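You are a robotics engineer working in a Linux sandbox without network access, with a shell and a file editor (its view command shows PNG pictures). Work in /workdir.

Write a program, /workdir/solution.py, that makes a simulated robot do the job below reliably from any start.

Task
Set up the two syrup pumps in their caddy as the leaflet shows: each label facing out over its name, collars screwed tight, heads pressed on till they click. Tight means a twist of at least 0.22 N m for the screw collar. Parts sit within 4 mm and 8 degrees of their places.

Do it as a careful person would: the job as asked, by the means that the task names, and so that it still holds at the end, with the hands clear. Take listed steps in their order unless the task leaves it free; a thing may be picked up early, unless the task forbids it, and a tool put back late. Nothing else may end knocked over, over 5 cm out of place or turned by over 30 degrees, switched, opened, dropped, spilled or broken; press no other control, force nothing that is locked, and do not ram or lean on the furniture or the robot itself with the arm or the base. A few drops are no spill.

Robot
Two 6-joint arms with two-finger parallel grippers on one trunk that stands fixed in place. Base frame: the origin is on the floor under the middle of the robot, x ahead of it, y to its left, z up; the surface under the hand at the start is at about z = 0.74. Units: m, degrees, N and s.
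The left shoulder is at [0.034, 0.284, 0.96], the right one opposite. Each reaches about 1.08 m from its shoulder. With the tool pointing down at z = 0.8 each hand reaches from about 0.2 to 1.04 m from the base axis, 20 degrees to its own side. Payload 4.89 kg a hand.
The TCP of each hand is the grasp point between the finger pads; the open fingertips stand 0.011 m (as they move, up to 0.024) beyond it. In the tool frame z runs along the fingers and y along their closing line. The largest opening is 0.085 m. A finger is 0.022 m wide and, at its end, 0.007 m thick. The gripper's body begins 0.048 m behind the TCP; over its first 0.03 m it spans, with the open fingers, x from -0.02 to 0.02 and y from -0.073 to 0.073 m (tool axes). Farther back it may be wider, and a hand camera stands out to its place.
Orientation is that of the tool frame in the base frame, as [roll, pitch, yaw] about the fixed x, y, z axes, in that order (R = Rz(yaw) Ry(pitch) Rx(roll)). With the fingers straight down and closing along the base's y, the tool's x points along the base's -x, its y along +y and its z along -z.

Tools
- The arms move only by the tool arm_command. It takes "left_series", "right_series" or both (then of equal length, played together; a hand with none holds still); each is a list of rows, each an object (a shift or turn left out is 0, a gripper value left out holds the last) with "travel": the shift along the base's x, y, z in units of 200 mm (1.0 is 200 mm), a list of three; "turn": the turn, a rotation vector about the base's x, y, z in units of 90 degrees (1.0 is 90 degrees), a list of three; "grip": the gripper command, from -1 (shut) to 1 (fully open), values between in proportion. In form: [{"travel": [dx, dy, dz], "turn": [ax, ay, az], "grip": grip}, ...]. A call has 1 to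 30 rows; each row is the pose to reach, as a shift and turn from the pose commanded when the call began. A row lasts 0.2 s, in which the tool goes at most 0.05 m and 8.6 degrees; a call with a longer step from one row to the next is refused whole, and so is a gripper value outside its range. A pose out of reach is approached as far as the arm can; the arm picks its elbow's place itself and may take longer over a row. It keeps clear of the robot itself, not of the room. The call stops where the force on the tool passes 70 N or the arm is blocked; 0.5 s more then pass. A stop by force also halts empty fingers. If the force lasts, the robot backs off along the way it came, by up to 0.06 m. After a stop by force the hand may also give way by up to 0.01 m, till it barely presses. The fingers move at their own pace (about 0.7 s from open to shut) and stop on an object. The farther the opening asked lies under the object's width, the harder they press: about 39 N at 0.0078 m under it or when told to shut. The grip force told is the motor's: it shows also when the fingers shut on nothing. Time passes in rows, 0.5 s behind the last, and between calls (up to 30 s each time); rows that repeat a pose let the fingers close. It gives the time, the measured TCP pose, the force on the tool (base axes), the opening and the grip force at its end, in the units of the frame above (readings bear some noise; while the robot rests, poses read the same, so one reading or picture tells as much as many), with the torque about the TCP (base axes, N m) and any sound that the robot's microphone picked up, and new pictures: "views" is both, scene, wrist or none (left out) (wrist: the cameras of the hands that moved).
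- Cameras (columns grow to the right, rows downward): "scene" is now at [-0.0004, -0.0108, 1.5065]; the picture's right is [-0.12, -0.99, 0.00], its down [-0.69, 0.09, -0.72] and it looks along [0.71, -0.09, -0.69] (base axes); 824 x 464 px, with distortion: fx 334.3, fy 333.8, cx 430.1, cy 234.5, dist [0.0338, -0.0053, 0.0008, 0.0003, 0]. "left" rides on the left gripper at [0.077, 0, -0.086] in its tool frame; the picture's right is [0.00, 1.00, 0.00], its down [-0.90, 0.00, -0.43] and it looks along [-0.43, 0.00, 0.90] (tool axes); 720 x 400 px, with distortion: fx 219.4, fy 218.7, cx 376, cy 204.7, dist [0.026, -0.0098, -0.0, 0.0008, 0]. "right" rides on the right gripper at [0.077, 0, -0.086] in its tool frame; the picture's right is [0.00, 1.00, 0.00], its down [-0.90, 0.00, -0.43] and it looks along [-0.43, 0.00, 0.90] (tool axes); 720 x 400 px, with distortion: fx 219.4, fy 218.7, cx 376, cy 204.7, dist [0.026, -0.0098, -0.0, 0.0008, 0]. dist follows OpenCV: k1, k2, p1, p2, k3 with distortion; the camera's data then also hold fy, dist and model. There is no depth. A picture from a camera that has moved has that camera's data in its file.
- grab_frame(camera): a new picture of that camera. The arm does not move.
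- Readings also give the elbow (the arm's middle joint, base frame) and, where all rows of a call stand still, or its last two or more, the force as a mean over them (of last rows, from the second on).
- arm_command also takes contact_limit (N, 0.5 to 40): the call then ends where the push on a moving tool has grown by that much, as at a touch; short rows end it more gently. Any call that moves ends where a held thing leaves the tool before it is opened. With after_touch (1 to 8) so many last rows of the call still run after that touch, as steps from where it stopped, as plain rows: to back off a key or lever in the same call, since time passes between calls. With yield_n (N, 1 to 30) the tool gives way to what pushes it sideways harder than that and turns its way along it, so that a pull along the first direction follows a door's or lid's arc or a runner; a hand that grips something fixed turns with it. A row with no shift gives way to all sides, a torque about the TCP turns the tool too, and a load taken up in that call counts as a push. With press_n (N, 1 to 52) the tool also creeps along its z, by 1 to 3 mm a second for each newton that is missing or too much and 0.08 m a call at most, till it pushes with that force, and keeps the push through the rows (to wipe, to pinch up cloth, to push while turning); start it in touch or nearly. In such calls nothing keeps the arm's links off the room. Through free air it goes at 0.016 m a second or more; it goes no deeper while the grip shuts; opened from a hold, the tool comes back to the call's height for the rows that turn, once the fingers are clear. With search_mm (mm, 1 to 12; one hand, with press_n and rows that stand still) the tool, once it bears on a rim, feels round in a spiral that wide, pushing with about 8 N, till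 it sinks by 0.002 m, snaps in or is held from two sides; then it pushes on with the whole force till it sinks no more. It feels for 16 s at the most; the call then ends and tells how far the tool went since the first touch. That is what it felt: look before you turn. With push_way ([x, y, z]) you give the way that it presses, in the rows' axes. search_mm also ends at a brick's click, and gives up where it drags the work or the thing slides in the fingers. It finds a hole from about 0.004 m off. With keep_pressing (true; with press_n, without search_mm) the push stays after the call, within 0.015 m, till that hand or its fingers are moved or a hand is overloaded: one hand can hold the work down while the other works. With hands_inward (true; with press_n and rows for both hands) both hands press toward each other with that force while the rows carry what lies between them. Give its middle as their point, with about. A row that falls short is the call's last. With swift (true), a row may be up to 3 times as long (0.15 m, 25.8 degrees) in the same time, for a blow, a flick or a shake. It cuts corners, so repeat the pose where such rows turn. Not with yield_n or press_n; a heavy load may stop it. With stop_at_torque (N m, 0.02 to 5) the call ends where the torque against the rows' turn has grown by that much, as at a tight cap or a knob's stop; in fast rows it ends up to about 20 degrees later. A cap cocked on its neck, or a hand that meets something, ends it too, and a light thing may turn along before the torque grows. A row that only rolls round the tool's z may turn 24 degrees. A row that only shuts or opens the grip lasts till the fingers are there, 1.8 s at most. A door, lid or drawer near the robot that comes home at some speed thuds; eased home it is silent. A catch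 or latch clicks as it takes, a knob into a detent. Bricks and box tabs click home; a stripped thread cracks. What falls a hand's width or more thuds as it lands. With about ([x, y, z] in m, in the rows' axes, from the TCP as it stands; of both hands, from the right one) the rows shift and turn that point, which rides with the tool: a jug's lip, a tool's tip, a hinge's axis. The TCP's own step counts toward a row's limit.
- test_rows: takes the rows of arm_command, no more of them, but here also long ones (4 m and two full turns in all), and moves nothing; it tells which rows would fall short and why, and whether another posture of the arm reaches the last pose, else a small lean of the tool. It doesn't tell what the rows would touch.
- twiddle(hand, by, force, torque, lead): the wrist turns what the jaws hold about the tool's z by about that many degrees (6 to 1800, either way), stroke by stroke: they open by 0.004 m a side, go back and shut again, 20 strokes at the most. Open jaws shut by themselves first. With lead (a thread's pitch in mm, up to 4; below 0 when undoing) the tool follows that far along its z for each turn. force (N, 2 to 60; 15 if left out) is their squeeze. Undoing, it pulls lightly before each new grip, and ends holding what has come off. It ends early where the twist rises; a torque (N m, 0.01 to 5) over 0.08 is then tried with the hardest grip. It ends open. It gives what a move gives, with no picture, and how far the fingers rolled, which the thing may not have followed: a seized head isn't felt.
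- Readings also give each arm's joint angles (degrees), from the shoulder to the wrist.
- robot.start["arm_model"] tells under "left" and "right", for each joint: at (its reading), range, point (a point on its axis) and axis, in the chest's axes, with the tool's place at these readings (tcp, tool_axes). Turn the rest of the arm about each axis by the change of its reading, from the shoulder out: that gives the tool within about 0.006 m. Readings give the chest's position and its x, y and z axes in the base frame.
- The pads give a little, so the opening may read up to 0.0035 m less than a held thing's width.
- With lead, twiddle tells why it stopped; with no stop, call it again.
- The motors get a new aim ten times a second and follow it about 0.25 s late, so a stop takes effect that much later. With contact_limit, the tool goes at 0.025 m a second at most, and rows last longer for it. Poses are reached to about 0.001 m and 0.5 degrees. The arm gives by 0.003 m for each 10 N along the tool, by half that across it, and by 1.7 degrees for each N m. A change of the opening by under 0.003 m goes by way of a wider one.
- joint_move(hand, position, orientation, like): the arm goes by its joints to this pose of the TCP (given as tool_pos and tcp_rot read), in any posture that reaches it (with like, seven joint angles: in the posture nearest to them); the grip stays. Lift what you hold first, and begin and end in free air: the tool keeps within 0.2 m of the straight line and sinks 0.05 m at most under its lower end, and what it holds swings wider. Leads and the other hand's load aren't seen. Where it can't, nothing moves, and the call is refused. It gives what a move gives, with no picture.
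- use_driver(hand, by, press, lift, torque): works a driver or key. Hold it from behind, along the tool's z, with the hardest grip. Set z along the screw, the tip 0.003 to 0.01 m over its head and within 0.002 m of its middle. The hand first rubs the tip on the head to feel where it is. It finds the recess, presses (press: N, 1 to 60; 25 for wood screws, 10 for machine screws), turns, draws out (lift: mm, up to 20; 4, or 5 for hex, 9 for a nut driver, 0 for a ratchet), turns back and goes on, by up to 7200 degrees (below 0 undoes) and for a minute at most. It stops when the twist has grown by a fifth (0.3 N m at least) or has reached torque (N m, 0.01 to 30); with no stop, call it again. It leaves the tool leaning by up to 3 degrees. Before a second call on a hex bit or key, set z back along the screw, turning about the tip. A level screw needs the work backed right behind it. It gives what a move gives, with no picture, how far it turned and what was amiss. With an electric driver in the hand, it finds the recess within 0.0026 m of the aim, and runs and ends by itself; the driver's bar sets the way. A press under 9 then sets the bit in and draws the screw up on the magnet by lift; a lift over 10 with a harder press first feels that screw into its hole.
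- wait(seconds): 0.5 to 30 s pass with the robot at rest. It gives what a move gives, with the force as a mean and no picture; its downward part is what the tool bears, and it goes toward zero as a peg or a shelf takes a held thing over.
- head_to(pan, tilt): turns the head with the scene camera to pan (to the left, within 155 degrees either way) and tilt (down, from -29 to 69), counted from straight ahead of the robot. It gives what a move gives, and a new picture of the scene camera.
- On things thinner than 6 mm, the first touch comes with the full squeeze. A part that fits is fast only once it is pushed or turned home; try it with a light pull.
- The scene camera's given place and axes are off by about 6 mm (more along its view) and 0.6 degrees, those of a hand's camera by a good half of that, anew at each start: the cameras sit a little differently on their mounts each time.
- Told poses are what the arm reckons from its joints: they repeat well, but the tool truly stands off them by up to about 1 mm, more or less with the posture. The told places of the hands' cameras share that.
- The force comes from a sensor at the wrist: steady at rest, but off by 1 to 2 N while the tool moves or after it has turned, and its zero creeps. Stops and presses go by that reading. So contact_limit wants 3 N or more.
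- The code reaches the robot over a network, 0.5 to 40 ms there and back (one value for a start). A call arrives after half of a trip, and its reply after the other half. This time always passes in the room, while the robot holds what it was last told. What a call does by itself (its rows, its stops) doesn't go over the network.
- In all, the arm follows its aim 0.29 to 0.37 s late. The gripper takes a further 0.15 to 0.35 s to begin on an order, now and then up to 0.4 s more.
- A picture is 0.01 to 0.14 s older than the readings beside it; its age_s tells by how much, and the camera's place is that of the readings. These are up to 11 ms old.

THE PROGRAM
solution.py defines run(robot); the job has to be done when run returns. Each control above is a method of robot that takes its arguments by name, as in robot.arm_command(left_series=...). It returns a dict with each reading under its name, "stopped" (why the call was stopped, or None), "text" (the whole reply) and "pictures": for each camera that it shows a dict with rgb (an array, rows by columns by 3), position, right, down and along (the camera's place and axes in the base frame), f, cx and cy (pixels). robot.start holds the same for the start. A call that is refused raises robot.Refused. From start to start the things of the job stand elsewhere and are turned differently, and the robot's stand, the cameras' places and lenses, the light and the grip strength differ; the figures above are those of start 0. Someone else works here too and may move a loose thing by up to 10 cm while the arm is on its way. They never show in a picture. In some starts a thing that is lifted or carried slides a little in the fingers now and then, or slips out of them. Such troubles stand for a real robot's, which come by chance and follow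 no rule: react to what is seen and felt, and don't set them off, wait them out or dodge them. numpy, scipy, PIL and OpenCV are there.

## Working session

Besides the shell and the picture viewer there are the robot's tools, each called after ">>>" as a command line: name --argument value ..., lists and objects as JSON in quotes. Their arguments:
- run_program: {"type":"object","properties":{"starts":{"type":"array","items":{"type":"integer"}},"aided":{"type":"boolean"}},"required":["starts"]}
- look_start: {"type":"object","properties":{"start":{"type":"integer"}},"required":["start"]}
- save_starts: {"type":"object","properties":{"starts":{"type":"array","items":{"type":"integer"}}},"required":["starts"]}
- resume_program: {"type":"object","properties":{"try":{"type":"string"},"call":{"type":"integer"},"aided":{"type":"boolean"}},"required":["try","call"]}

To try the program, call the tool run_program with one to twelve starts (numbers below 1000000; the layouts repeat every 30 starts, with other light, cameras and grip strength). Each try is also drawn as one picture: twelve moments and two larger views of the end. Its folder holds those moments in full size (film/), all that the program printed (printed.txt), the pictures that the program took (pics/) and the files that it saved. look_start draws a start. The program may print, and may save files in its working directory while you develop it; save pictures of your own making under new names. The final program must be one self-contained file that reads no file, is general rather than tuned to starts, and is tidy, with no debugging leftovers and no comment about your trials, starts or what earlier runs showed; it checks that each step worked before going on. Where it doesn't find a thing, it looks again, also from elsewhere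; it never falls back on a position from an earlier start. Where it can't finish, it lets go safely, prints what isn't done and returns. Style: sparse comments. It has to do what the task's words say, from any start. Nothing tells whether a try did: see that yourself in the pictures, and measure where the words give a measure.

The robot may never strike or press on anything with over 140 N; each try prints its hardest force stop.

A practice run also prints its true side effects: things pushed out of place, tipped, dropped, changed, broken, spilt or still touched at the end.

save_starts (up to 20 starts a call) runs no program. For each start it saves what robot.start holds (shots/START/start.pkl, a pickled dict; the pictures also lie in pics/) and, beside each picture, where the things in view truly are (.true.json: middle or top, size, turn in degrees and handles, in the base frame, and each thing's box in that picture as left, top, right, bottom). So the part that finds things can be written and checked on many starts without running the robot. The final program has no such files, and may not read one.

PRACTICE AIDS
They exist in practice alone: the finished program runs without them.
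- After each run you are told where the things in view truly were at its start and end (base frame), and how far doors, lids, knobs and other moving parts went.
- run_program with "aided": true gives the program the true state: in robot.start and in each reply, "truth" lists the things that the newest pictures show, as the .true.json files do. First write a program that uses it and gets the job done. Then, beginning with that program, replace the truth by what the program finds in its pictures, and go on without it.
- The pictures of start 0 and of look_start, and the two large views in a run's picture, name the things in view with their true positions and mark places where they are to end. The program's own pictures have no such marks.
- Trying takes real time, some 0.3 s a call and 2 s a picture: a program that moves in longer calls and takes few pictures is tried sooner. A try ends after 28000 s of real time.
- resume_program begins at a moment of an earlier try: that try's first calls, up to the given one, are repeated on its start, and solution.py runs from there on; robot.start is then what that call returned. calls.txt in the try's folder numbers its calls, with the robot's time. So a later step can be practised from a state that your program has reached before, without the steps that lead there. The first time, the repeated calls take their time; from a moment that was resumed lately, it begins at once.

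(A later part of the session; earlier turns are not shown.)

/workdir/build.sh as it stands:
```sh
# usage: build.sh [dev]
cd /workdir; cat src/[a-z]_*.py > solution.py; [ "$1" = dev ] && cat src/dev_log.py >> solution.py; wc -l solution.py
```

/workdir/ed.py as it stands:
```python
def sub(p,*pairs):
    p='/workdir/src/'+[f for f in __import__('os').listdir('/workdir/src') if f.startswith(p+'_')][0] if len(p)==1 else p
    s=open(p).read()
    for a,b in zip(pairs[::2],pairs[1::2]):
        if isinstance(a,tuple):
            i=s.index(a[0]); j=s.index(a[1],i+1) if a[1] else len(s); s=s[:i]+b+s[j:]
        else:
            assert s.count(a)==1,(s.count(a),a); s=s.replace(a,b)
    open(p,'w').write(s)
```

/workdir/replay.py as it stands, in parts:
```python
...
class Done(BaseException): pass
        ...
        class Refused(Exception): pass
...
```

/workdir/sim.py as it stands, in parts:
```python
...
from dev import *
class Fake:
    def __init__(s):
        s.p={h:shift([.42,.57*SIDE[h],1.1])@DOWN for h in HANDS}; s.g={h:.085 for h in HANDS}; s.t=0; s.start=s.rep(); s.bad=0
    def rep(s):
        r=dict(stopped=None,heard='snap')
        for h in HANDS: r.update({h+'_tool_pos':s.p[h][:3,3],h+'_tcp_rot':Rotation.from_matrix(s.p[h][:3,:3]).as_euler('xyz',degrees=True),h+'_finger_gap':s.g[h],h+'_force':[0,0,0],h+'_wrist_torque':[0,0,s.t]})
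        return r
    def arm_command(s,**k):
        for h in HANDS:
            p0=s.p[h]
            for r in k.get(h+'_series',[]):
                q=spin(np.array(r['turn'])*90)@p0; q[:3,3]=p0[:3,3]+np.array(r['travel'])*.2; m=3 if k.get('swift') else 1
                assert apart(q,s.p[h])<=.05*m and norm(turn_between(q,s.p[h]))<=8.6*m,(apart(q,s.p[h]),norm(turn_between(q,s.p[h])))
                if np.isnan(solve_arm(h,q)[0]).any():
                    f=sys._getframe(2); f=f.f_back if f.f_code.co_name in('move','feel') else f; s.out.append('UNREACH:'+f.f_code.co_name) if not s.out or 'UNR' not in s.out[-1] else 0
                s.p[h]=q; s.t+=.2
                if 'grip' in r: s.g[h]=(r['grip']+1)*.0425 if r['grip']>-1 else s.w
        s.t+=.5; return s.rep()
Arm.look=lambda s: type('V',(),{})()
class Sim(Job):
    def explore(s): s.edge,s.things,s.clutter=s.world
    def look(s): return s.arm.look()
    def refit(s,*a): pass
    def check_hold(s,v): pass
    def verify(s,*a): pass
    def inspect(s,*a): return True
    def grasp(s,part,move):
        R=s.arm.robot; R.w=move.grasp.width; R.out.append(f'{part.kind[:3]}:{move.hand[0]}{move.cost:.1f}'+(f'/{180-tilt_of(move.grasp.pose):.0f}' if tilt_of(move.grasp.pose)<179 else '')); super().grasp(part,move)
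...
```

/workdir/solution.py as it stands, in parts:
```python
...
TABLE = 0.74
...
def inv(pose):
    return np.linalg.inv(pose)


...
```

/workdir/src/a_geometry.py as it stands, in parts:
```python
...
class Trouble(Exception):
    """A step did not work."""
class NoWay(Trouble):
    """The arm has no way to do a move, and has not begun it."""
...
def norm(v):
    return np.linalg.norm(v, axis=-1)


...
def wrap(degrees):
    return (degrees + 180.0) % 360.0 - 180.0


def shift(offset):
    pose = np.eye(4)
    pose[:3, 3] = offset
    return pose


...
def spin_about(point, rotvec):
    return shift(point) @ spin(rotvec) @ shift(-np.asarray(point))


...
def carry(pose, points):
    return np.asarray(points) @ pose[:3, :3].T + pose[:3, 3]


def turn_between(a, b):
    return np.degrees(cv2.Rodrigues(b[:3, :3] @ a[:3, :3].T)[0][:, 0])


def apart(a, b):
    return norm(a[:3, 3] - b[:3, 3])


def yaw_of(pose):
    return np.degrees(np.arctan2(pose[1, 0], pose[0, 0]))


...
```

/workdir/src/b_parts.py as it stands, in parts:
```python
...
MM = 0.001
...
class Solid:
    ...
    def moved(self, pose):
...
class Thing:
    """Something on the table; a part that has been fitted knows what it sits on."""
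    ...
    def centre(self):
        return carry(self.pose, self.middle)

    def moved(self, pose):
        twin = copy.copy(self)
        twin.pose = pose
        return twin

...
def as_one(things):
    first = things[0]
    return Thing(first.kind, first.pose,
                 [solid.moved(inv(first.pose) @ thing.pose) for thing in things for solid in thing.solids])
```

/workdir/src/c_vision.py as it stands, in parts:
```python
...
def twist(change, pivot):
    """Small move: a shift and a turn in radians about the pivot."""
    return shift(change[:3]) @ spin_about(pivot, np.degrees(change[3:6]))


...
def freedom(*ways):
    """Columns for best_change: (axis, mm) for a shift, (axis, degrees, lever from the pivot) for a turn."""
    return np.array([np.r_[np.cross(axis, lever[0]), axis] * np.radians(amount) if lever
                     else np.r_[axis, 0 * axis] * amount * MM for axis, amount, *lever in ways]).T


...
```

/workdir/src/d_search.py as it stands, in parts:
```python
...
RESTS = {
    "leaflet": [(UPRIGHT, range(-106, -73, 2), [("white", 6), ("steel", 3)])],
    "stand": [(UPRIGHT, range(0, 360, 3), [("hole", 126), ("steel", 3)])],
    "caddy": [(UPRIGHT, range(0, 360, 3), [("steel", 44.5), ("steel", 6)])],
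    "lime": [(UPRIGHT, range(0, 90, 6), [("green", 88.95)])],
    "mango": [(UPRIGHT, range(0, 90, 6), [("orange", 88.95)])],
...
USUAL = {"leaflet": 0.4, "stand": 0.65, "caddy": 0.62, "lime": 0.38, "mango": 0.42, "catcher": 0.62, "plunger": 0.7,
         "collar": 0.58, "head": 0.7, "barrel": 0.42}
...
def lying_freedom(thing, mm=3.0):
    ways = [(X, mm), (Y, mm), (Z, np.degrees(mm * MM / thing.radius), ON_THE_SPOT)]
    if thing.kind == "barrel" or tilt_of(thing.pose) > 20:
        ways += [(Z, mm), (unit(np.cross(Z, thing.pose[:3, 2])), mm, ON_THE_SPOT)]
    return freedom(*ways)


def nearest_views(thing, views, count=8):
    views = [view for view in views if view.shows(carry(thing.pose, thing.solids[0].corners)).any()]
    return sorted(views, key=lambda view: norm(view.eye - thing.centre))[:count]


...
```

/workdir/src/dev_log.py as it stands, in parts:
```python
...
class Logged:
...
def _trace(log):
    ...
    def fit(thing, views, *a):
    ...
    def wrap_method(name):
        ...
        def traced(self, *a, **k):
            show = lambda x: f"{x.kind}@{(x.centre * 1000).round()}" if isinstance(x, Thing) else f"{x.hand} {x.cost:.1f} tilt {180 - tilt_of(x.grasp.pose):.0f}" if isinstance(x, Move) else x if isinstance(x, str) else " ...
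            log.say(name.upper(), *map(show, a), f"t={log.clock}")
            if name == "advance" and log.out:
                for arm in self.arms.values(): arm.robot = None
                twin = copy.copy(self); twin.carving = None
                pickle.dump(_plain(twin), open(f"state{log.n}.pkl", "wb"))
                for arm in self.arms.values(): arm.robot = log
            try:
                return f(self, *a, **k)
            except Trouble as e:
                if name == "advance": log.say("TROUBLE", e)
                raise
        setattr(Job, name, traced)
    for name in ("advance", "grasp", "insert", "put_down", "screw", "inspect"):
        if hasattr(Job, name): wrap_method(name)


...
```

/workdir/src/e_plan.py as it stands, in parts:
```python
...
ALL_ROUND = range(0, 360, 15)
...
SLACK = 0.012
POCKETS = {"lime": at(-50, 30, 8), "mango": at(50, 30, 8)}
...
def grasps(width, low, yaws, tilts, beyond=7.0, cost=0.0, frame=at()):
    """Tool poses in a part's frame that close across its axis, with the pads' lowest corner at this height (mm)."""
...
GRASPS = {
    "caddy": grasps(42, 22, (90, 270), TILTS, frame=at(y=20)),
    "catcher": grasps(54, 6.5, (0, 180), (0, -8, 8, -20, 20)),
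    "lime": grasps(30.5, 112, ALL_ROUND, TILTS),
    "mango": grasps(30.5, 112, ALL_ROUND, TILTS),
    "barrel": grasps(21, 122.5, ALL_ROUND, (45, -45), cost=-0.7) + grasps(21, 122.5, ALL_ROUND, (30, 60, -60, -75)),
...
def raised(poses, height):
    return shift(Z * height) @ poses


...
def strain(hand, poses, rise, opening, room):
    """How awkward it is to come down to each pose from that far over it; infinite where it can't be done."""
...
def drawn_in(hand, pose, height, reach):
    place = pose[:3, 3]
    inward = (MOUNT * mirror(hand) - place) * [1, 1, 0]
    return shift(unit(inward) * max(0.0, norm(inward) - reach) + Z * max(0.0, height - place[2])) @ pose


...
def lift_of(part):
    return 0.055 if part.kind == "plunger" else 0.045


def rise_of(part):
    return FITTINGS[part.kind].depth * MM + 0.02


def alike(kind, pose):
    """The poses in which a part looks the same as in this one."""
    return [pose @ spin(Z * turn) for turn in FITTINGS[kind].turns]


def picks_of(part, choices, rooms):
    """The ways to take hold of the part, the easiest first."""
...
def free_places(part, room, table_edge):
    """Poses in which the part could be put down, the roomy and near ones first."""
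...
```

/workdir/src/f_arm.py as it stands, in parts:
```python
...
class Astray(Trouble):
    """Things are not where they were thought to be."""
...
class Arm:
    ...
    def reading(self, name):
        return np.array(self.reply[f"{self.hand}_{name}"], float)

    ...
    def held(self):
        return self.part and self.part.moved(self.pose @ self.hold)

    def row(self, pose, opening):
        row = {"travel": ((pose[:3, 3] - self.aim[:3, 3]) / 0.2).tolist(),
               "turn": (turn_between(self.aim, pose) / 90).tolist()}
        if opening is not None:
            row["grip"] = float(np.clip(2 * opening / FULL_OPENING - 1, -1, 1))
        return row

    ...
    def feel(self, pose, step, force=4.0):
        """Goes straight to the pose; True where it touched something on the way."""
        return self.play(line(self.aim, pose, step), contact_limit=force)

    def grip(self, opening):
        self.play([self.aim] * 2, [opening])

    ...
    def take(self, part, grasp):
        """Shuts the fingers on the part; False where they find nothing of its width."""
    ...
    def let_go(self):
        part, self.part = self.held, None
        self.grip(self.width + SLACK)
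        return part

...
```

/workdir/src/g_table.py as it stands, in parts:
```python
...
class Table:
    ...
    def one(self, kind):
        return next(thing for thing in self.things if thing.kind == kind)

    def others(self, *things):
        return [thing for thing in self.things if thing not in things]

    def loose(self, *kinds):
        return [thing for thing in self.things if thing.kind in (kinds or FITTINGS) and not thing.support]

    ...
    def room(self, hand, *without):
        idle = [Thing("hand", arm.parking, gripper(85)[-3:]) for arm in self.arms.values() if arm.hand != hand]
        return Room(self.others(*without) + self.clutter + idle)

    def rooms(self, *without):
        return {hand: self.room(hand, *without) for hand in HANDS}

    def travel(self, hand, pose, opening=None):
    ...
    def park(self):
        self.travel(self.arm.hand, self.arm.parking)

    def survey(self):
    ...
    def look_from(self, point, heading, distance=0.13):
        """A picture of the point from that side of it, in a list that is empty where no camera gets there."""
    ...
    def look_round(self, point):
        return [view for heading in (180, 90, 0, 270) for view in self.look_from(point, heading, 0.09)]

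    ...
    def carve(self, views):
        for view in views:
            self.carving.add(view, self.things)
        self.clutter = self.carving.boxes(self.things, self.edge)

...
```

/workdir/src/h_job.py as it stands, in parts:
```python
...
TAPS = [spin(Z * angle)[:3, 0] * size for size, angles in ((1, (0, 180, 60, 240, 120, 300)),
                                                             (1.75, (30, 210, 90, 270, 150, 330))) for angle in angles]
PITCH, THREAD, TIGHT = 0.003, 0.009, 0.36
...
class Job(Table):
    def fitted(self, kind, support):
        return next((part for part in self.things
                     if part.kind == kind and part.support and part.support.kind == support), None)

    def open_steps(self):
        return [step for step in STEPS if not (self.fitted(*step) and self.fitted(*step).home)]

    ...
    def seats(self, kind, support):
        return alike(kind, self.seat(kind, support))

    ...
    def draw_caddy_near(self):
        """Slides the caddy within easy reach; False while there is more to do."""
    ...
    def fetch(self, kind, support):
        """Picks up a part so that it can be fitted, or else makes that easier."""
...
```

```bash
cd /workdir && export OMP_NUM_THREADS=1 OPENBLAS_NUM_THREADS=1; cat > e3.py <<'E'
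from ed import sub
sub('d','"barrel": 0.42}','"barrel": 0.6}',
'def search(kind, rests, views, known, tries=6):','def search(kind, rests, views, known, tries=6, solids=None):',
'((score, Thing(kind, pose)) for','((score, Thing(kind, pose, solids)) for')
sub('e',('# For each part: the height','Grasp ='),'''# For each part, in mm: how high over the foot of its bottle it comes to rest, how far it has then sunk in,
# how far off that height it may be felt, and how much farther it is screwed or pressed. Then the turns that leave it the same.
Fitting = collections.namedtuple("Fitting", "height depth slack travel turns")
FITTINGS = {"catcher": Fitting(0, 37, 3, 0, (0, 180)), "lime": Fitting(0, 37, 10, 0, [0]), "mango": Fitting(0, 37, 10, 0, [0]),
            "barrel": Fitting(14, 118, 9, 0, ALL_ROUND), "plunger": Fitting(92, 56, 10, 0, ALL_ROUND),
            "collar": Fitting(128, 56, 4, 9, ALL_ROUND), "head": Fitting(179, 6, 3, 7, [0])}
''',
'''"barrel": grasps(21, 122.5, ALL_ROUND, (45, -45), cost=-0.7) + grasps(21, 122.5, ALL_ROUND, (30, 60, -60, -75)),''',
'''"barrel": (grasps(21, 122.5, ALL_ROUND, (45, -45), 9, -0.7) + grasps(21, 122.5, ALL_ROUND, (45, -45), cost=-0.3)
               + grasps(21, 122.5, ALL_ROUND, (30, 60, -60, -75))),''',
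'heights = [top + 0.03] +','heights = [top, top + 0.03] +')
sub('f','self.part = self.hold = self.width = None','self.part = self.hold = self.first_hold = self.width = None',
'''            self.reply = self.robot.arm_command(**{f"{self.hand}_series": [self.row(*step) for step in some]}, **options)
''','''            try:
                self.reply = self.robot.arm_command(**{f"{self.hand}_series": [self.row(*step) for step in some]}, **options)
            except self.robot.Refused as refusal:
                raise Trouble(str(refusal)) from refusal
''',
'self.part, self.width = part, self.opening','self.part, self.width, self.first_hold = part, self.opening, self.hold')
sub('g',
'''    def look_round(self, point):
        return [view for heading in (180, 90, 0, 270) for view in self.look_from(point, heading, 0.09)]''',
'''    def look_round(self, thing):
        point = np.r_[thing.centre[:2], TABLE]
        return [view for heading in (180, 90, 0, 270) for view in self.look_from(point, heading, 0.09)]''',
('    def refit(',None),'''    def refit(self, things, views, ways, least=0.45, reach=10):
        """Corrects the poses of things that move as one; False where the views don't show them there."""
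        first = things[0]
        group, quality, _ = fit(as_one(things), views, self.others(*things), ways, reach)
        if quality < least * min(USUAL[thing.kind] for thing in things):
            return False
        change = group.pose @ inv(first.pose)
        for thing in {*things, *self.load(first)}:
            thing.pose = change @ thing.pose
        return True

    def expect(self, thing, view, mm=3.0):
        """Corrects the pose of a thing on the table, which the view has to show unless a search has just found it there."""
        if not self.refit([thing], [view], lying_freedom(thing, mm), 0.55, 10 + 4 * (mm > 3)) and not thing.doubts:
            raise Astray(f"the {thing.kind} does not show where it should be", thing)

    def spot(self, thing, views):
        """The score of the best sighting of a thing, and the thing as it is seen there."""
        load = self.load(thing)
        found = views and search(thing.kind, RESTS[thing.kind], views, self.others(thing, *self.lost, *load),
                                 solids=load and as_one([thing, *load]).solids)
        return (found[0][0] * (1.3 if load else 1), found[0][1]) if found else (0.0, None)

    def find(self, thing):
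        """Looks round the thing's last place, then all over the table, and closely at what turns up."""
        views = [] if thing.pose is None else self.look_round(thing)
        score, found = self.spot(thing, views)
        if score < 0.62 or norm((found.centre - thing.centre)[:2]) > 0.16:
            if score < 0.62:
                views += self.survey()
                found = self.spot(thing, views)[1]
            views += self.look_round(found) if found else []
            score, found = self.spot(thing, views)
        if score < 0.47:
            self.things = self.things if self.load(thing) else self.others(thing)
            return False
        if thing.pose is not None:
            thing.doubts = (thing.doubts + 1) * (norm(found.centre - thing.centre) < 0.004)
            thing.home &= norm(found.centre - thing.centre) < 0.02
            for part in self.load(thing):
                part.pose = found.pose @ inv(thing.pose) @ part.pose
        thing.pose, thing.support = found.pose, found.support
        self.things = self.others(thing) + [thing]
        self.carve(views)
        self.read(thing, views)
        return True

    def find_lost(self):
        while self.lost:
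            self.find(self.lost[0])
            self.lost.pop(0)

    def need(self, kind):
        """The loose things of a kind, looked for again where none is known."""
        if not self.loose(kind) and not self.find(Thing(kind, None)):
            raise Trouble(f"the {kind} is nowhere to be seen")
        return self.loose(kind)
''')
sub('h',
('PITCH, THREAD','class Job'),'''PITCH, TIGHT = 0.003, 0.36
ON_SEAT = freedom((X, 1.5), (Y, 1.5), (Z, 3, ON_THE_SPOT))


''',
'else self.load(support) or [support]','else self.load(support)[-2:] or [support]',
'"""The pose of a part once it is home."""','"""The pose in which a part comes to rest."""',
('    def plan(','        picks'),'''    def spot(self, thing, views):
        """A part that was lost over its seat may have fallen onto it."""
        sightings, (kind, support) = [super().spot(thing, views)], self.open_steps()[0]
        if thing.kind == kind and thing.pose is not None and self.loose("caddy"):
            seated = thing.moved(self.seat(kind, support))
            if norm((seated.centre - thing.centre)[:2]) < 0.03:
                seated, quality, _ = fit(seated, nearest_views(seated, views), self.others(thing), ON_SEAT)
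                seated.support = self.one(support)
                sightings.append((0.75 * quality / USUAL[kind], seated))
        return max(sightings, key=lambda sighting: sighting[0])

    def plan(self, part, support, rooms):
''',
('    def grasp(','    def set_aside'),'''    def grasp(self, part, move):
        opening, lift = move.grasp.width + SLACK, lift_of(part)
        near = raised(part.pose @ move.grasp.pose, lift)
        for reach in (2, 0.94, 0.88, 0.82):
            with contextlib.suppress(NoWay):
                self.travel(move.hand, drawn_in(move.hand, near, max(0.93, near[2, 3] + 0.04), reach), opening)
                self.expect(part, self.look())
                break
        self.travel(move.hand, raised(part.pose @ move.grasp.pose, lift), opening)
        self.expect(part, self.look(), 2)
        arm, tool = self.arm, part.pose @ move.grasp.pose
        arm.move(raised(tool, lift - 0.005))
        touched = arm.feel(tool, 0.004) and apart(arm.pose, tool) > 0.003
        if touched or not arm.take(part, move.grasp):
            arm.grip(opening)
            arm.move(raised(tool, lift))
            raise Astray(f"the fingers missed the {part.kind}", part)
        part.support, part.doubts = None, 0
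        self.things.remove(part)

    def pick(self, part, move):
        self.grasp(part, move)
        self.arm.move(raised(self.arm.aim, lift_of(part)), 0.012)

    def check_hold(self):
        """A look that also finds how far the held part has slid down in the fingers, or a barrel has swung."""
        arm, view = self.arm, self.look()
        held, view.held = arm.part.moved(arm.pose @ arm.first_hold), []
        ways = [(Z, 5), (Z, 1, ON_THE_SPOT)]
        if held.kind == "barrel":
            across, lever = arm.pose[:3, 1], held.centre - carry(arm.pose, Z * 0.018)
            ways = [(Z, 2.5), (across, 5, lever), (np.cross(across, held.pose[:3, 2]), 0.7, lever)]
        slid, quality, _ = fit(held, [view], self.things, freedom((X, 0.6), (Y, 0.6), *ways), 20)
        if quality > 0.5 * USUAL[held.kind]:
            arm.hold = inv(arm.pose) @ slid.pose
        view.held = [arm.held]
        return view

    def carry_over(self, goals, rise, spare=0.002):
        """Brings the held part over the easiest of these poses and gives its number."""
        arm = self.arm
        tools = np.reshape(goals, (-1, 4, 4)) @ inv(arm.hold)
        costs = strain(arm.hand, raised(tools, spare), rise - spare, arm.width + SLACK, self.room(arm.hand))
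        costs += [0.0005 * norm(turn_between(arm.aim, tool)) for tool in tools]
        for k in np.argsort(costs)[:min(8, np.isfinite(costs).sum())]:
            with contextlib.suppress(NoWay):
                self.travel(arm.hand, raised(tools[k], rise))
                return k
        raise NoWay(f"the {arm.part.kind} can't be brought there as it is held")

    def put_down(self, places=None):
        arm = self.arm
        places = places or [pose for place in free_places(arm.held, self.room(arm.hand), self.edge)[:100]
                            for pose in alike(arm.part.kind, place)]
        place = places[self.carry_over(places, 0.04, 0.008)]
        self.check_hold()
        tool = place @ inv(arm.hold)
        arm.move(raised(tool, 0.018))
        arm.feel(raised(tool, -0.003), 0.002)
        part = arm.let_go().moved(place)
        self.things.append(part)
        arm.move(raised(arm.aim, 0.04), 0.015)
        self.expect(part, self.look())
        return part

''',
'''        caddy = self.one("caddy")
        if caddy.home:''','''        caddy, = self.need("caddy")
        if caddy.home:''',
'self.refit([caddy], [self.arm.look()], lying_freedom(caddy, 4), 14)','self.expect(caddy, self.arm.look(), 4)',
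'parts = self.loose(kind)','parts = self.need(kind)',
'''raise Trouble(f"no hand can bring the {kind} to its place")''','''raise Astray(f"no hand can bring the {kind} to its place", *parts)''',
('    def lower(',None),'''    def lower(self, seat):
        """Lowers the held part until its seat bears it, tapping round on a rim. False where it does not get there."""
        arm = self.arm
        fitting, tool = FITTINGS[arm.part.kind], seat @ inv(arm.hold)
        arm.move(raised(tool, (fitting.depth + fitting.slack) * MM))
        level, offsets = np.inf, [np.zeros(3)]
        while offsets:
            offset = offsets.pop(0)
            if level < np.inf:
                arm.play([raised(arm.aim, 0.003), shift(offset) @ raised(tool, (level + 3) * MM)])
            if not arm.feel(shift(offset) @ raised(tool, -(fitting.slack + 3) * MM), 0.002):
                return False
            height = (arm.pose[2, 3] - tool[2, 3]) / MM
            if height < fitting.slack:
                return True
            if 70 < height < 110:
                return False  # a barrel's tube has gone down beside the neck
            if height < level - 2.5:
                play = 0.005 if height > 70 else 0.0012 if fitting.height > 50 else 0.002
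                level, offsets = height, [offset + tap * play for tap in TAPS]
        return False

    def insert(self, kind, support):
        arm, guides = self.arm, self.guides(support)
        for _ in range(2):
            number = self.carry_over(self.seats(kind, support), rise_of(arm.part))
            height, view = arm.aim[2, 3], self.check_hold()
            if support == "caddy":
                self.expect(guides[0], view)
            elif kind != "barrel":
                self.refit(guides, [view], ON_SEAT[:, :2])
            arm.sounds = ""
            if self.lower(self.seats(kind, support)[number]):
                return
            arm.move(raised(arm.aim, height - arm.aim[2, 3]), 0.01)
        self.lost.append(self.one("caddy"))
        raise NoWay(f"the {kind} does not go in")

    def settle(self, kind, support):
        """Brings the held part home from its seat, lets go of it and checks it."""
        arm, seat = self.arm, self.seat(kind, support)
        home = raised(seat, -FITTINGS[kind].travel * MM)
        part, arm.part = arm.held, None
        part.support = self.one(support)
        self.things.append(part)
        try:
            if kind == "collar":
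                self.screw(part, home)
            if kind == "head":
                self.press(part, home)
        finally:
            arm.grip(arm.width + SLACK)
            arm.move(raised(arm.aim, 0.035), 0.015)
        part.pose, part.home = home, kind in ("collar", "head")
        self.confirm(part, [arm.look()])

    def confirm(self, part, views):
        """Looks whether a part is in its place, a bottle with its label and a head with its spout to the front."""
        if not (self.refit([part], views, ON_SEAT) or self.refit([part], self.look_round(part), ON_SEAT) or part.home):
            part.support = None
            raise Astray(f"the {part.kind} does not show in its place", part)
        if part.kind in POCKETS:
            self.read(part, views)
        askew = abs(wrap(yaw_of(part.pose) - yaw_of(self.one("caddy").pose)))
        if part.kind in POCKETS and askew > 45:
            part.support = None
            raise Trouble(f"the label of the {part.kind} does not face out")
        part.home = part.kind != "head" or askew < 6

    def press(self, head, home):
        """Turns the spout to the front and presses the head down till it clicks."""
        arm = self.arm
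        arm.move(spin_about(head.pose[:3, 3], Z * wrap(yaw_of(home) - yaw_of(head.pose))) @ arm.aim, degrees=3)
        if head.pose[2, 3] < home[2, 3] + 0.002:
            return
        for _ in range(16):
            arm.move(raised(arm.aim, -0.0015))
            if "snap" in arm.sounds or "click" in arm.sounds:
                return
            if arm.reading("force")[2] > 30:
                break
        raise Trouble("the head does not click")

    def stroke_range(self, collar, depth):
        """How far the hand can turn back and on about the collar, in degrees."""
        arm = self.arm
        limits = []
        for angles in (np.arange(10, 121, 10), -np.arange(10, 121, 10)):
            poses = np.array([spin_about(collar.centre, Z * angle) @ raised(arm.aim, -depth) for angle in angles])
            costs = strain(arm.hand, poses, depth, arm.width + SLACK, self.room(arm.hand, collar))
            limits.append(max(5, 10 * np.argmin(np.r_[costs < 2.5, False])))
        return np.array(limits) * [1, -1] * min(1, 120 / sum(limits))

    def screw(self, collar, home):
        """Runs the collar down in light strokes, then twists it tight with a firm grip."""
        arm = self.arm
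        base, start, depth = arm.aim, collar.pose, collar.pose[2, 3] - home[2, 3]
        back, on = self.stroke_range(collar, depth)
        angle = sunk = 0.0

        def pose_at(angle, sunk):
            return raised(spin_about(start[:3, 3], Z * angle) @ base, -min(sunk, depth))

        def regrip(opening):
            arm.grip(arm.width + 0.008)
            way = [pose_at(a, sunk) for a in np.linspace(angle, back, 2 + int(abs(back - angle) / 20))[1:]]
            arm.play(way + way[-1:] * 3, [None] * (len(way) + 1) + [opening], swift=True)

        for _ in range(int((depth + 0.006) / PITCH * 360 / (back - on)) + 1):
            regrip(arm.width - 0.0035)
            steps = np.linspace(0, back - on, 2 + int((back - on) / 8))[1:]
            stopped = arm.play([pose_at(back - step, sunk + step / 360 * PITCH) for step in steps], stop_at_torque=0.15)
            angle = turn_between(base, arm.aim)[2]
            sunk += (back - angle) / 360 * PITCH
            collar.pose = raised(start, -min(sunk, depth))
            if stopped and sunk > depth - 0.003:
                regrip(0)
                slack = arm.twist(start[:3, 3])
                for angle in np.arange(back, max(on, back - 36), -1.5)[1:]:
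                    arm.play([pose_at(angle, sunk)] * 3)
                    if arm.twist(start[:3, 3]) - slack > TIGHT:
                        return
        raise Trouble("the collar does not come tight")

    def advance(self, kind, support):
        """Does the next bit of work on a step."""
        self.find_lost()
        part = self.fitted(kind, support)
        if part and not FITTINGS[kind].travel:
            self.confirm(part, [])
        elif part:
            for move in picks_of(part, GRASPS[kind], self.rooms(part))[:1]:
                self.grasp(part, move)
                self.settle(kind, support)
        elif self.arm.part:
            self.deliver(kind, support)
        elif self.draw_caddy_near():
            self.fetch(kind, support)

    def deliver(self, kind, support):
        """Fits the held part, or puts it down to begin anew with it."""
        try:
            if self.arm.part.kind != kind:
                raise NoWay("another part comes first")
            self.insert(kind, support)
        except NoWay as reason:
            raise Astray(str(reason), self.put_down()) from reason
        self.settle(kind, support)

    def work(self):
        self.explore()
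        tries = collections.Counter()
        while (steps := self.open_steps()) and tries[steps[0]] < 14:
            tries[steps[0]] += 1
            try:
                self.advance(*steps[0])
            except Trouble as trouble:
                print(trouble)
                self.lost += [thing for thing in getattr(trouble, "things", ()) if thing not in self.lost]

    def leave(self):
        """Puts down what is still held and takes the hands away."""
        for _ in range(3):
            with contextlib.suppress(Trouble):
                if self.arm.part:
                    self.put_down()
                return self.park()


def run(robot):
    job = Job(robot)
    try:
        job.work()
    except Trouble as trouble:
        print(trouble)
    job.leave()
    for kind, support in job.open_steps():
        print(f"not done: {kind} on {support}")
''')
E
python e3.py; sed -i 's/for name in ("advance", "grasp", "insert", "put_down", "screw", "inspect")/for name in ("advance", "grasp", "insert", "put_down", "screw", "find")/; s/f"{x.kind}@{(x.centre \* 1000).round()}" if isinstance(x, Thing)/f"{x.kind}@{x.pose is not None and (x.centre * 1000).round()}" if isinstance(x, Thing)/' src/dev_log.py
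python - <<'E'
from ed import sub
sub('sim.py','''    def refit(s,*a): pass
    def check_hold(s,v): pass
    def verify(s,*a): pass
''','''    def refit(s,*a): return True
    def check_hold(s): pass
    def read(s,*a): pass
    def find(s,t): return True
    def lower(s,seat): s.arm.move(seat@inv(s.arm.hold)); return True
''',"r=dict(stopped=None,heard='snap')","r=dict(stopped=getattr(s,'stop',None),heard='snap')","s.t+=.5; return","s.t+=.5; s.stop='asked' if 'stop_at_torque' in k else None; return","class Fake:\n","class Fake:\n    class Refused(Exception): pass\n")
E
(timeout 560 python sim.py $(seq 0 14) > /tmp/o1 2>&1 & timeout 560 python sim.py $(seq 15 29) > /tmp/o2 2>&1; wait); cat /tmp/o1 /tmp/o2 | cut -c1-220
```

```text
 0 DRAG30/0 bar:r0.4/90 DOWN cad:r0.1 cat:r3.7 lim:r0.8/30 man:r0.3/15 bar:r0.5/45 bar:r0.9/45 plu:r0.4/15 col:r1.1/15 hea:r0.3/15 hea:r0.4/15 336s cpu8
 1 cat:r1.4/15 DOWN cat:r1.6 lim:r0.1 man:l0.1 bar:r0.4/45 bar:r0.6/90 DOWN bar:r0.4/45 plu:l0.3 col:r0.2 col:l1.1/15 hea:l0.0 hea:r0.6/30 365s cpu11
 2 bar:r0.2/90 DOWN cat:r1.6 lim:r0.0 man:r0.3/15 bar:l0.4/45 bar:l-0.1/70 DOWN bar:l0.4/45 plu:l0.3 plu:l0.5/15 col:r0.2 col:r1.1/15 hea:r0.1 DOWN hea:l0.3/15 379s cpu11
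 3 DRAG15/-25 cad:l0.0 cat:l1.5 lim:r0.3/15 man:r0.3 bar:l4.5/75 bar:l0.5/90 DOWN bar:l0.4/45 plu:l0.5/15 plu:l0.3 col:l1.1/15 col:r0.9 hea:r0.3/15 356s cpu8
 4 DRAG44/0 cad:l0.0 cat:l1.5 lim:r0.1 man:r0.9/15 bar:l0.4/45 bar:l0.9/90 DOWN bar:l0.4/45 plu:l0.3 col:r0.3 col:r1.1/15 hea:l0.1 hea:r0.6/30 360s cpu9
 5 cat:r1.6 lim:r0.0 man:r0.3 bar:l2.9/60 bar:l1.9/90 DOWN bar:l0.4/45 plu:r0.3 plu:r0.4/15 col:r0.2 col:r0.6 hea:r0.0 hea:r0.3/15 323s cpu9
 6 cat:r1.6 lim:r0.0 man:r0.0 bar:r0.4/45 bar:l3.5/90 DOWN bar:l0.4/45 plu:r0.3 col:r0.2 hea:r0.1 322s cpu7
 7 cat:r1.5 lim:r0.1 man:r0.1 bar:l0.4/45 bar:l4.6/75 plu:l0.3 col:r0.2 col:l1.0 hea:r0.0 hea:r0.1 335s cpu7
 8 cat:l1.5 lim:l0.0 man:r0.6/30 bar:l0.4/45 bar:l3.1/75 plu:l0.3 plu:l0.4/15 col:l0.2 col:l1.1/15 hea:r0.5/15 hea:r0.1 DOWN hea:l0.3/15 328s cpu6
 9 cat:r1.6 lim:r0.3/15 man:r0.3/15 bar:l4.7/75 bar:l1.4/110 DOWN bar:l0.5/45 plu:l0.4/15 plu:r0.4/15 col:l1.1/15 col:l5.2/45 hea:l0.4/15 hea:r0.6/15 472s cpu14
10 cat:r1.5 lim:r0.0 man:r0.3/15 DOWN man:r0.3/15 bar:l1.4/45 bar:l-0.1/70 DOWN bar:l0.4/45 plu:r0.3 plu:r0.4/15 col:r0.2 col:r1.1/15 hea:r0.1 hea:l0.3/15 374s cpu15
11 cat:r1.6 lim:r0.1 man:r0.0 bar:l0.4/45 bar:l0.4/90 DOWN bar:l0.4/45 plu:r0.3 plu:l0.3 col:r0.2 hea:r0.1 348s cpu10
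12 cat:r1.5 lim:r0.2 man:r0.1 bar:r0.2/70 DOWN bar:r0.4/45 bar:l0.5/90 DOWN bar:r0.4/45 plu:l0.3 plu:r0.3 col:r0.5 col:r0.2 hea:l0.1 hea:r0.1 366s cpu13
13 DRAG30/0 cad:l0.0 cat:l1.5 lim:r0.2 man:r0.3/15 bar:l2.6/75 bar:r0.2/90 DOWN bar:r0.4/45 plu:l0.4/15 plu:l0.3 col:r0.4 col:r1.1/15 hea:r0.3/15 hea:l0.1 361s cpu7
14 cat:r1.6 lim:r0.1 man:r0.3/15 bar:r0.4/45 bar:l0.4/90 DOWN bar:l0.5/45 plu:r0.3 plu:r0.5/15 col:r0.2 col:r1.1/15 hea:r0.1 hea:r0.4/15 329s cpu7
15 DRAG44/-25 cad:l0.3/15 cat:l1.5 lim:r0.3/15 DOWN lim:l0.3/15 man:r0.8/30 bar:l2.3/90 DOWN bar:r0.6/45 bar:l1.6/90 DOWN bar:r0.4/45 plu:l0.4/15 col:l1.1/15 hea:l0.5/30 hea:r0.3/15 413s cpu14
16 cat:r1.6 lim:r0.3/15 man:r0.0 bar:l4.9/75 bar:l1.5/110 DOWN bar:l0.4/45 plu:r0.5/15 plu:r0.3 col:r1.0 col:r0.2 hea:r0.3/15 hea:r0.1 340s cpu9
17 DRAG30/0 cad:r0.0 cat:r1.6 lim:r0.1 man:r0.0 bar:l3.9/75 bar:l1.6/90 DOWN bar:l0.4/45 plu:r0.3 plu:r0.5/15 col:r0.2 hea:r0.1 hea:r2.6/30 DOWN hea:r0.3 374s cpu11
18 cat:r1.5 lim:r0.0 man:r0.1 bar:l0.4/45 bar:r2.9/75 plu:r0.3 plu:r0.4/15 col:r0.2 hea:r0.1 321s cpu5
19 cat:r1.6 lim:r0.3/15 man:r0.0 bar:r0.4/45 bar:r0.2/90 DOWN bar:r0.4/45 plu:r0.4/15 plu:l0.4/15 col:r1.1/15 col:r0.2 hea:r0.3/15 hea:r0.1 332s cpu6
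20 cat:r1.6 lim:r0.1 man:r0.3/15 bar:l5.4/75 bar:l1.1/70 DOWN bar:l0.4/45 plu:l0.5/15 plu:l0.3 col:r0.3 col:r0.2 hea:r0.3/15 hea:r0.1 331s cpu8
21 cat:r1.5 lim:r0.0 man:l0.1 bar:r1.9/60 bar:l2.9/75 plu:r0.3 plu:r0.4/15 col:r0.2 col:l0.6 hea:r0.1 hea:r0.3/15 324s cpu7
22 cat:r1.6 lim:r0.0 man:r0.3/15 bar:l0.8/45 bar:l2.9/75 plu:r0.3 plu:r0.4/15 col:r0.2 col:r1.1/15 hea:r0.1 hea:r0.3/15 317s cpu5
23 cat:r1.5 lim:l1.8/15 man:l0.3/15 bar:l0.4/45 bar:l0.4/90 DOWN bar:r0.4/45 plu:l0.3 plu:r0.3 col:r0.2 hea:l0.1 hea:r0.1 357s cpu9
24 cat:r1.6 lim:r0.1 man:r0.1 bar:r0.4/45 bar:l2.7/60 plu:r0.3 col:r0.2 hea:r0.0 hea:r0.1 317s cpu6
25 cat:r1.6 lim:r0.0 man:r0.0 bar:r0.5/45 bar:r0.7/45 plu:r0.3 col:r0.2 hea:r0.1 316s cpu5
26 cat:r1.5 lim:r0.1 man:r0.4/15 bar:l0.8/45 bar:l5.0/75 plu:r0.3 plu:r0.5/15 col:r0.2 col:r0.7 hea:r0.1 hea:r0.3/15 316s cpu6
27 cat:r1.6 lim:r0.1 man:r0.1 bar:l2.8/90 DOWN bar:l0.4/45 bar:l0.7/110 DOWN bar:r0.4/45 plu:l0.3 plu:l0.5/15 col:l0.2 col:r1.1 hea:l0.1 hea:r0.1 371s cpu12
28 cat:r1.5 lim:r0.3/15 man:r0.2 bar:l0.8/45 bar:l0.2/90 DOWN bar:r0.4/45 plu:l0.3 plu:l0.4/15 col:r1.1/15 col:r1.5/30 hea:l0.2 hea:r0.3 343s cpu10
29 DRAG44/-25 cad:r0.3/15 cat:r1.5 lim:r0.3/15 man:r0.5/15 bar:r0.4/45 bar:l0.2/90 DOWN bar:r0.4/45 plu:r0.4/15 col:r1.1/15 hea:r0.3/15 hea:r0.6/15 331s cpu7
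```

```bash
cd /workdir && python - <<'E'
from ed import sub
sub('h','if self.lower(self.seats(kind, support)[number]):','if self.lower(self.seats(kind, support)[number]) or (kind == "head" and arm.clicked):',
'if "snap" in arm.sounds or "click" in arm.sounds:','if arm.clicked:')
sub('f','''    def row(self''','''    @property
    def clicked(self):
        return "snap" in self.sounds or "click" in self.sounds

    def row(self''')
E
bash build.sh dev
```

```text
1845 solution.py
```

>>> run_program --starts '[60,61,62,63,64,65,68,69,25,24,75,87]' --aided true

```text
start 60: the program ran to its end; ended at 856 s after 417 calls; force stops 0; side effects: none; picture: runs/015_start60/film.png
truly, at the start (base frame, m): syrup caddy middle [0.853, -0.049, 0.762], turned -78.0 degrees; drip catcher middle [0.734, -0.336, 0.748], turned -3.0 degrees; lime syrup bottle middle [0.992, -0.167, 0.806], turned 23.0 degrees; pump barrel middle [0.809, 0.098, 0.753], turned -25.0 degrees; pump plunger middle [0.732, 0.15, 0.792], turned -78.0 degrees; mango syrup bottle middle [0.74, -0.437, 0.806], turned -13.0 degrees; pump barrel middle [0.645, -0.098, 0.75], turned -153.0 degrees; pump plunger middle [0.672, 0.136, 0.792], turned -78.0 degrees; screw collar middle [0.979, -0.342, 0.756], turned -91.0 degrees; pump head middle [0.672, -0.001, 0.752], turned 107.0 degrees; screw collar middle [0.791, -0.194, 0.756], turned 99.0 degrees; pump head middle [0.85, -0.258, 0.752], turned 175.0 degrees; drying stand middle [0.763, 0.157, 0.803], turned -78.0 degrees; coffee press middle [0.705, -0.525, 0.757], turned -90.0 degrees; red tape gun middle [0.824, 0.369, 0.769], turned 10.0 degrees; blue brewing cup middle [0.82, -0.525, 0.77], turned -90.0 degrees
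truly, at the end (base frame, m): syrup caddy middle [0.832, -0.032, 0.762], turned -77.0 degrees; drip catcher middle [0.803, -0.038, 0.756], turned -77.0 degrees; lime syrup bottle middle [0.851, 0.024, 0.814], turned -82.0 degrees; pump barrel middle [0.851, 0.024, 0.829], turned 57.0 degrees; mango syrup bottle middle [0.873, -0.074, 0.814], turned -83.0 degrees; pump barrel middle [0.873, -0.073, 0.829], turned 140.0 degrees; pump plunger middle [0.851, 0.024, 0.886], turned -85.0 degrees; screw collar middle [0.873, -0.074, 0.883], turned -108.0 degrees; pump head middle [0.85, -0.079, 0.933], turned -77.0 degrees; screw collar middle [0.851, 0.024, 0.883], turned 84.0 degrees; pump head middle [0.828, 0.019, 0.932], turned -77.0 degrees
truly, parts that move: brown carton right bottom flap turns from 90 (shut) to 0 (open) degrees: -0 at the start, -0 to -0 on the way, -0 at the end; brown carton back bottom flap turns from 90 (shut) to 0 (open) degrees: 0 at the start, 0 to 0 on the way, 0 at the end; brown carton right top flap turns from 90 (shut) to 0 (open) degrees: -0 at the start, -0 to -0 on the way, -0 at the end; brown carton right wall turns from 90 (shut) to 0 (open) degrees: 2 at the start, 2 to 2 on the way, 2 at the end
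the collar does not come tight

start 61: the program crashed; ended at 111 s after 44 calls; force stops 0; side effects: none; picture: runs/015_start61/film.png
truly, at the start (base frame, m): syrup caddy middle [0.806, 0.049, 0.762], turned 13.0 degrees; drip catcher middle [0.84, -0.112, 0.748], turned -177.0 degrees; lime syrup bottle middle [0.864, -0.196, 0.806], turned 173.0 degrees; pump barrel middle [0.614, 0.238, 0.753], turned -94.0 degrees; pump plunger middle [0.726, 0.212, 0.792], turned -83.0 degrees; mango syrup bottle middle [0.592, -0.162, 0.806], turned -149.0 degrees; pump barrel middle [0.583, -0.023, 0.75], turned 79.0 degrees; pump plunger middle [0.664, 0.205, 0.792], turned -83.0 degrees; screw collar middle [0.651, -0.003, 0.756], turned 103.0 degrees; pump head middle [0.641, -0.269, 0.752], turned 18.0 degrees; screw collar middle [0.754, -0.242, 0.756], turned 22.0 degrees; pump head middle [0.876, -0.31, 0.752], turned -137.0 degrees; drying stand middle [0.756, 0.216, 0.803], turned -83.0 degrees; red tape gun middle [0.724, 0.419, 0.769], turned 10.0 degrees; blue brewing cup middle [0.72, -0.475, 0.77], turned -90.0 degrees; coffee press middle [0.605, -0.475, 0.757], turned -90.0 degrees
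truly, at the end (base frame, m): syrup caddy middle [0.806, 0.049, 0.762], turned 13.0 degrees; drip catcher middle [0.769, -0.126, 0.748], turned -177.0 degrees; lime syrup bottle middle [0.864, -0.196, 0.806], turned 173.0 degrees; pump barrel middle [0.614, 0.238, 0.753], turned -94.0 degrees; pump plunger middle [0.726, 0.212, 0.792], turned -83.0 degrees; mango syrup bottle middle [0.592, -0.162, 0.806], turned -149.0 degrees; pump barrel middle [0.583, -0.023, 0.75], turned 79.0 degrees; pump plunger middle [0.664, 0.205, 0.792], turned -83.0 degrees; screw collar middle [0.651, -0.003, 0.756], turned 103.0 degrees; pump head middle [0.641, -0.269, 0.752], turned 18.0 degrees; screw collar middle [0.754, -0.242, 0.756], turned 22.0 degrees; pump head middle [0.876, -0.31, 0.752], turned -137.0 degrees; syrup pump leaflet middle [1.086, 0.042, 0.873], turned -88.0 degrees; brown carton back bottom flap middle [0.606, 0.65, 0.751], turned to 0.0 degrees (shut 90.0, open 0.0); brown carton right bottom flap middle [0.61, 0.62, 0.744], turned to -0.0 degrees (shut 90.0, open 0.0); drying stand middle [0.756, 0.216, 0.803], turned -83.0 degrees
truly, parts that move: brown carton back bottom flap turns from 90 (shut) to 0 (open) degrees: 0 at the start, 0 to 0 on the way, 0 at the end; brown carton right bottom flap turns from 90 (shut) to 0 (open) degrees: -0 at the start, -0 to -0 on the way, -0 at the end; brown carton back top flap turns from 90 (shut) to 0 (open) degrees: 0 at the start, 0 to 0 on the way, 0 at the end; brown carton right wall turns from 90 (shut) to 0 (open) degrees: 2 at the start, 2 to 2 on the way, 2 at the end; brown carton right top flap turns from 90 (shut) to 0 (open) degrees: -0 at the start, -0 to -0 on the way, -0 at the end
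the catcher is not where it was
Traceback (most recent call last):
  File "solution.py", line 1844, in run
    _run(log)
    ~~~~^^^^^
  File "solution.py", line 1728, in run
    job.work()
    ~~~~~~~~^^
  File "solution.py", line 1711, in work
    self.advance(*steps[0])
    ~~~~~~~~~~~~^^^^^^^^^^^
  File "solution.py", line 1809, in traced
    return f(self, *a, **k)
  File "solution.py", line 1682, in advance
    self.find_lost()
    ~~~~~~~~~~~~~~^^
  File "solution.py", line 1351, in find_lost
    self.find(self.lost[0])
    ~~~~~~~~~^^^^^^^^^^^^^^
  File "solution.py", line 1809, in traced
    return f(self, *a, **k)
  File "solution.py", line 1328, in find
    score, found = self.spot(thing, views)
                   ~~~~~~~~~^^^^^^^^^^^^^^
  File "solution.py", line 1400, in spot
    sightings, (kind, support) = [super().spot(thing, views)], self.open_steps()[0]
                                  ~~~~~~~~~~~~^^^^^^^^^^^^^^
  File "solution.py", line 1321, in spot
    found = views and search(thing.kind, RESTS[thing.kind], views, self.others(thing, *self.lost, *load),
                      ~~~~~~^^^^^^^^^^^^^^^^^^^^^^^^^^^^^^^^^^^^^^^^^^^^^^^^^^^^^^^^^^^^^^^^^^^^^^^^^^^^^
TypeError: _trace.<locals>.search() got an unexpected keyword argument 'solids'

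start 62: the program crashed; ended at 227 s after 97 calls; force stops 0; side effects: none; picture: runs/015_start62/film.png
truly, at the start (base frame, m): syrup caddy middle [0.837, -0.023, 0.762], turned 38.0 degrees; drip catcher middle [0.623, -0.038, 0.748], turned -83.0 degrees; lime syrup bottle middle [0.85, -0.23, 0.806], turned -11.0 degrees; pump barrel middle [0.61, 0.096, 0.761], turned 171.0 degrees; pump plunger middle [0.71, 0.189, 0.792], turned -86.0 degrees; mango syrup bottle middle [0.84, -0.375, 0.806], turned -175.0 degrees; pump barrel middle [0.537, 0.127, 0.75], turned -15.0 degrees; pump plunger middle [0.648, 0.185, 0.792], turned -86.0 degrees; screw collar middle [0.681, -0.18, 0.756], turned 120.0 degrees; pump head middle [0.943, -0.297, 0.752], turned -179.0 degrees; screw collar middle [0.647, -0.316, 0.756], turned -78.0 degrees; pump head middle [0.572, -0.302, 0.752], turned 145.0 degrees; red tape gun middle [0.724, 0.369, 0.769], turned 10.0 degrees; drying stand middle [0.741, 0.192, 0.803], turned -86.0 degrees; brown carton right bottom flap middle [0.61, 0.57, 0.744], turned to -0.0 degrees (shut 90.0, open 0.0); coffee press middle [0.605, -0.525, 0.757], turned -90.0 degrees
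truly, at the end (base frame, m): syrup caddy middle [0.837, -0.023, 0.762], turned 38.0 degrees; drip catcher middle [0.855, -0.046, 0.756], turned -142.0 degrees; lime syrup bottle middle [0.778, -0.028, 0.814], turned 38.0 degrees; pump barrel middle [0.57, 0.094, 0.75], turned 6.0 degrees; pump plunger middle [0.71, 0.189, 0.792], turned -86.0 degrees; mango syrup bottle middle [0.857, 0.033, 0.814], turned 38.0 degrees; pump barrel middle [0.536, 0.127, 0.75], turned -15.0 degrees; pump plunger middle [0.648, 0.185, 0.792], turned -86.0 degrees; screw collar middle [0.681, -0.18, 0.756], turned 120.0 degrees; pump head middle [0.943, -0.297, 0.752], turned -179.0 degrees; screw collar middle [0.647, -0.316, 0.756], turned -78.0 degrees; pump head middle [0.572, -0.302, 0.752], turned 145.0 degrees; drying stand middle [0.741, 0.192, 0.803], turned -86.0 degrees; coffee press middle [0.605, -0.525, 0.757], turned -90.0 degrees; red tape gun middle [0.724, 0.369, 0.769], turned 10.0 degrees; red filter lid middle [0.61, -0.62, 0.753], turned -90.0 degrees
truly, parts that move: brown carton right bottom flap turns from 90 (shut) to 0 (open) degrees: -0 at the start, -0 to -0 on the way, -0 at the end; brown carton back bottom flap turns from 90 (shut) to 0 (open) degrees: 0 at the start, 0 to 0 on the way, 0 at the end; brown carton front bottom flap turns from 90 (shut) to 0 (open) degrees: 0 at the start, 0 to 0 on the way, 0 at the end; brown carton back top flap turns from 90 (shut) to 0 (open) degrees: 0 at the start, 0 to 0 on the way, 0 at the end; brown carton right wall turns from 90 (shut) to 0 (open) degrees: 2 at the start, 2 to 2 on the way, 2 at the end; brown carton right top flap turns from 90 (shut) to 0 (open) degrees: -0 at the start, -0 to -0 on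 the way, -0 at the end
the barrel is not where it was
Traceback (most recent call last):
  File "solution.py", line 1844, in run
    _run(log)
    ~~~~^^^^^
  File "solution.py", line 1728, in run
    job.work()
    ~~~~~~~~^^
  File "solution.py", line 1711, in work
    self.advance(*steps[0])
    ~~~~~~~~~~~~^^^^^^^^^^^
  File "solution.py", line 1809, in traced
    return f(self, *a, **k)
  File "solution.py", line 1682, in advance
    self.find_lost()
    ~~~~~~~~~~~~~~^^
  File "solution.py", line 1351, in find_lost
    self.find(self.lost[0])
    ~~~~~~~~~^^^^^^^^^^^^^^
  File "solution.py", line 1809, in traced
    return f(self, *a, **k)
  File "solution.py", line 1328, in find
    score, found = self.spot(thing, views)
                   ~~~~~~~~~^^^^^^^^^^^^^^
  File "solution.py", line 1400, in spot
    sightings, (kind, support) = [super().spot(thing, views)], self.open_steps()[0]
                                  ~~~~~~~~~~~~^^^^^^^^^^^^^^
  File "solution.py", line 1321, in spot
    found = views and search(thing.kind, RESTS[thing.kind], views, self.others(thing, *self.lost, *load),
                      ~~~~~~^^^^^^^^^^^^^^^^^^^^^^^^^^^^^^^^^^^^^^^^^^^^^^^^^^^^^^^^^^^^^^^^^^^^^^^^^^^^^
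TypeError: _trace.<locals>.search() got an unexpected keyword argument 'solids'

start 63: the program ran to its end; ended at 334 s after 144 calls; force stops 0; side effects: none; picture: runs/015_start63/film.png
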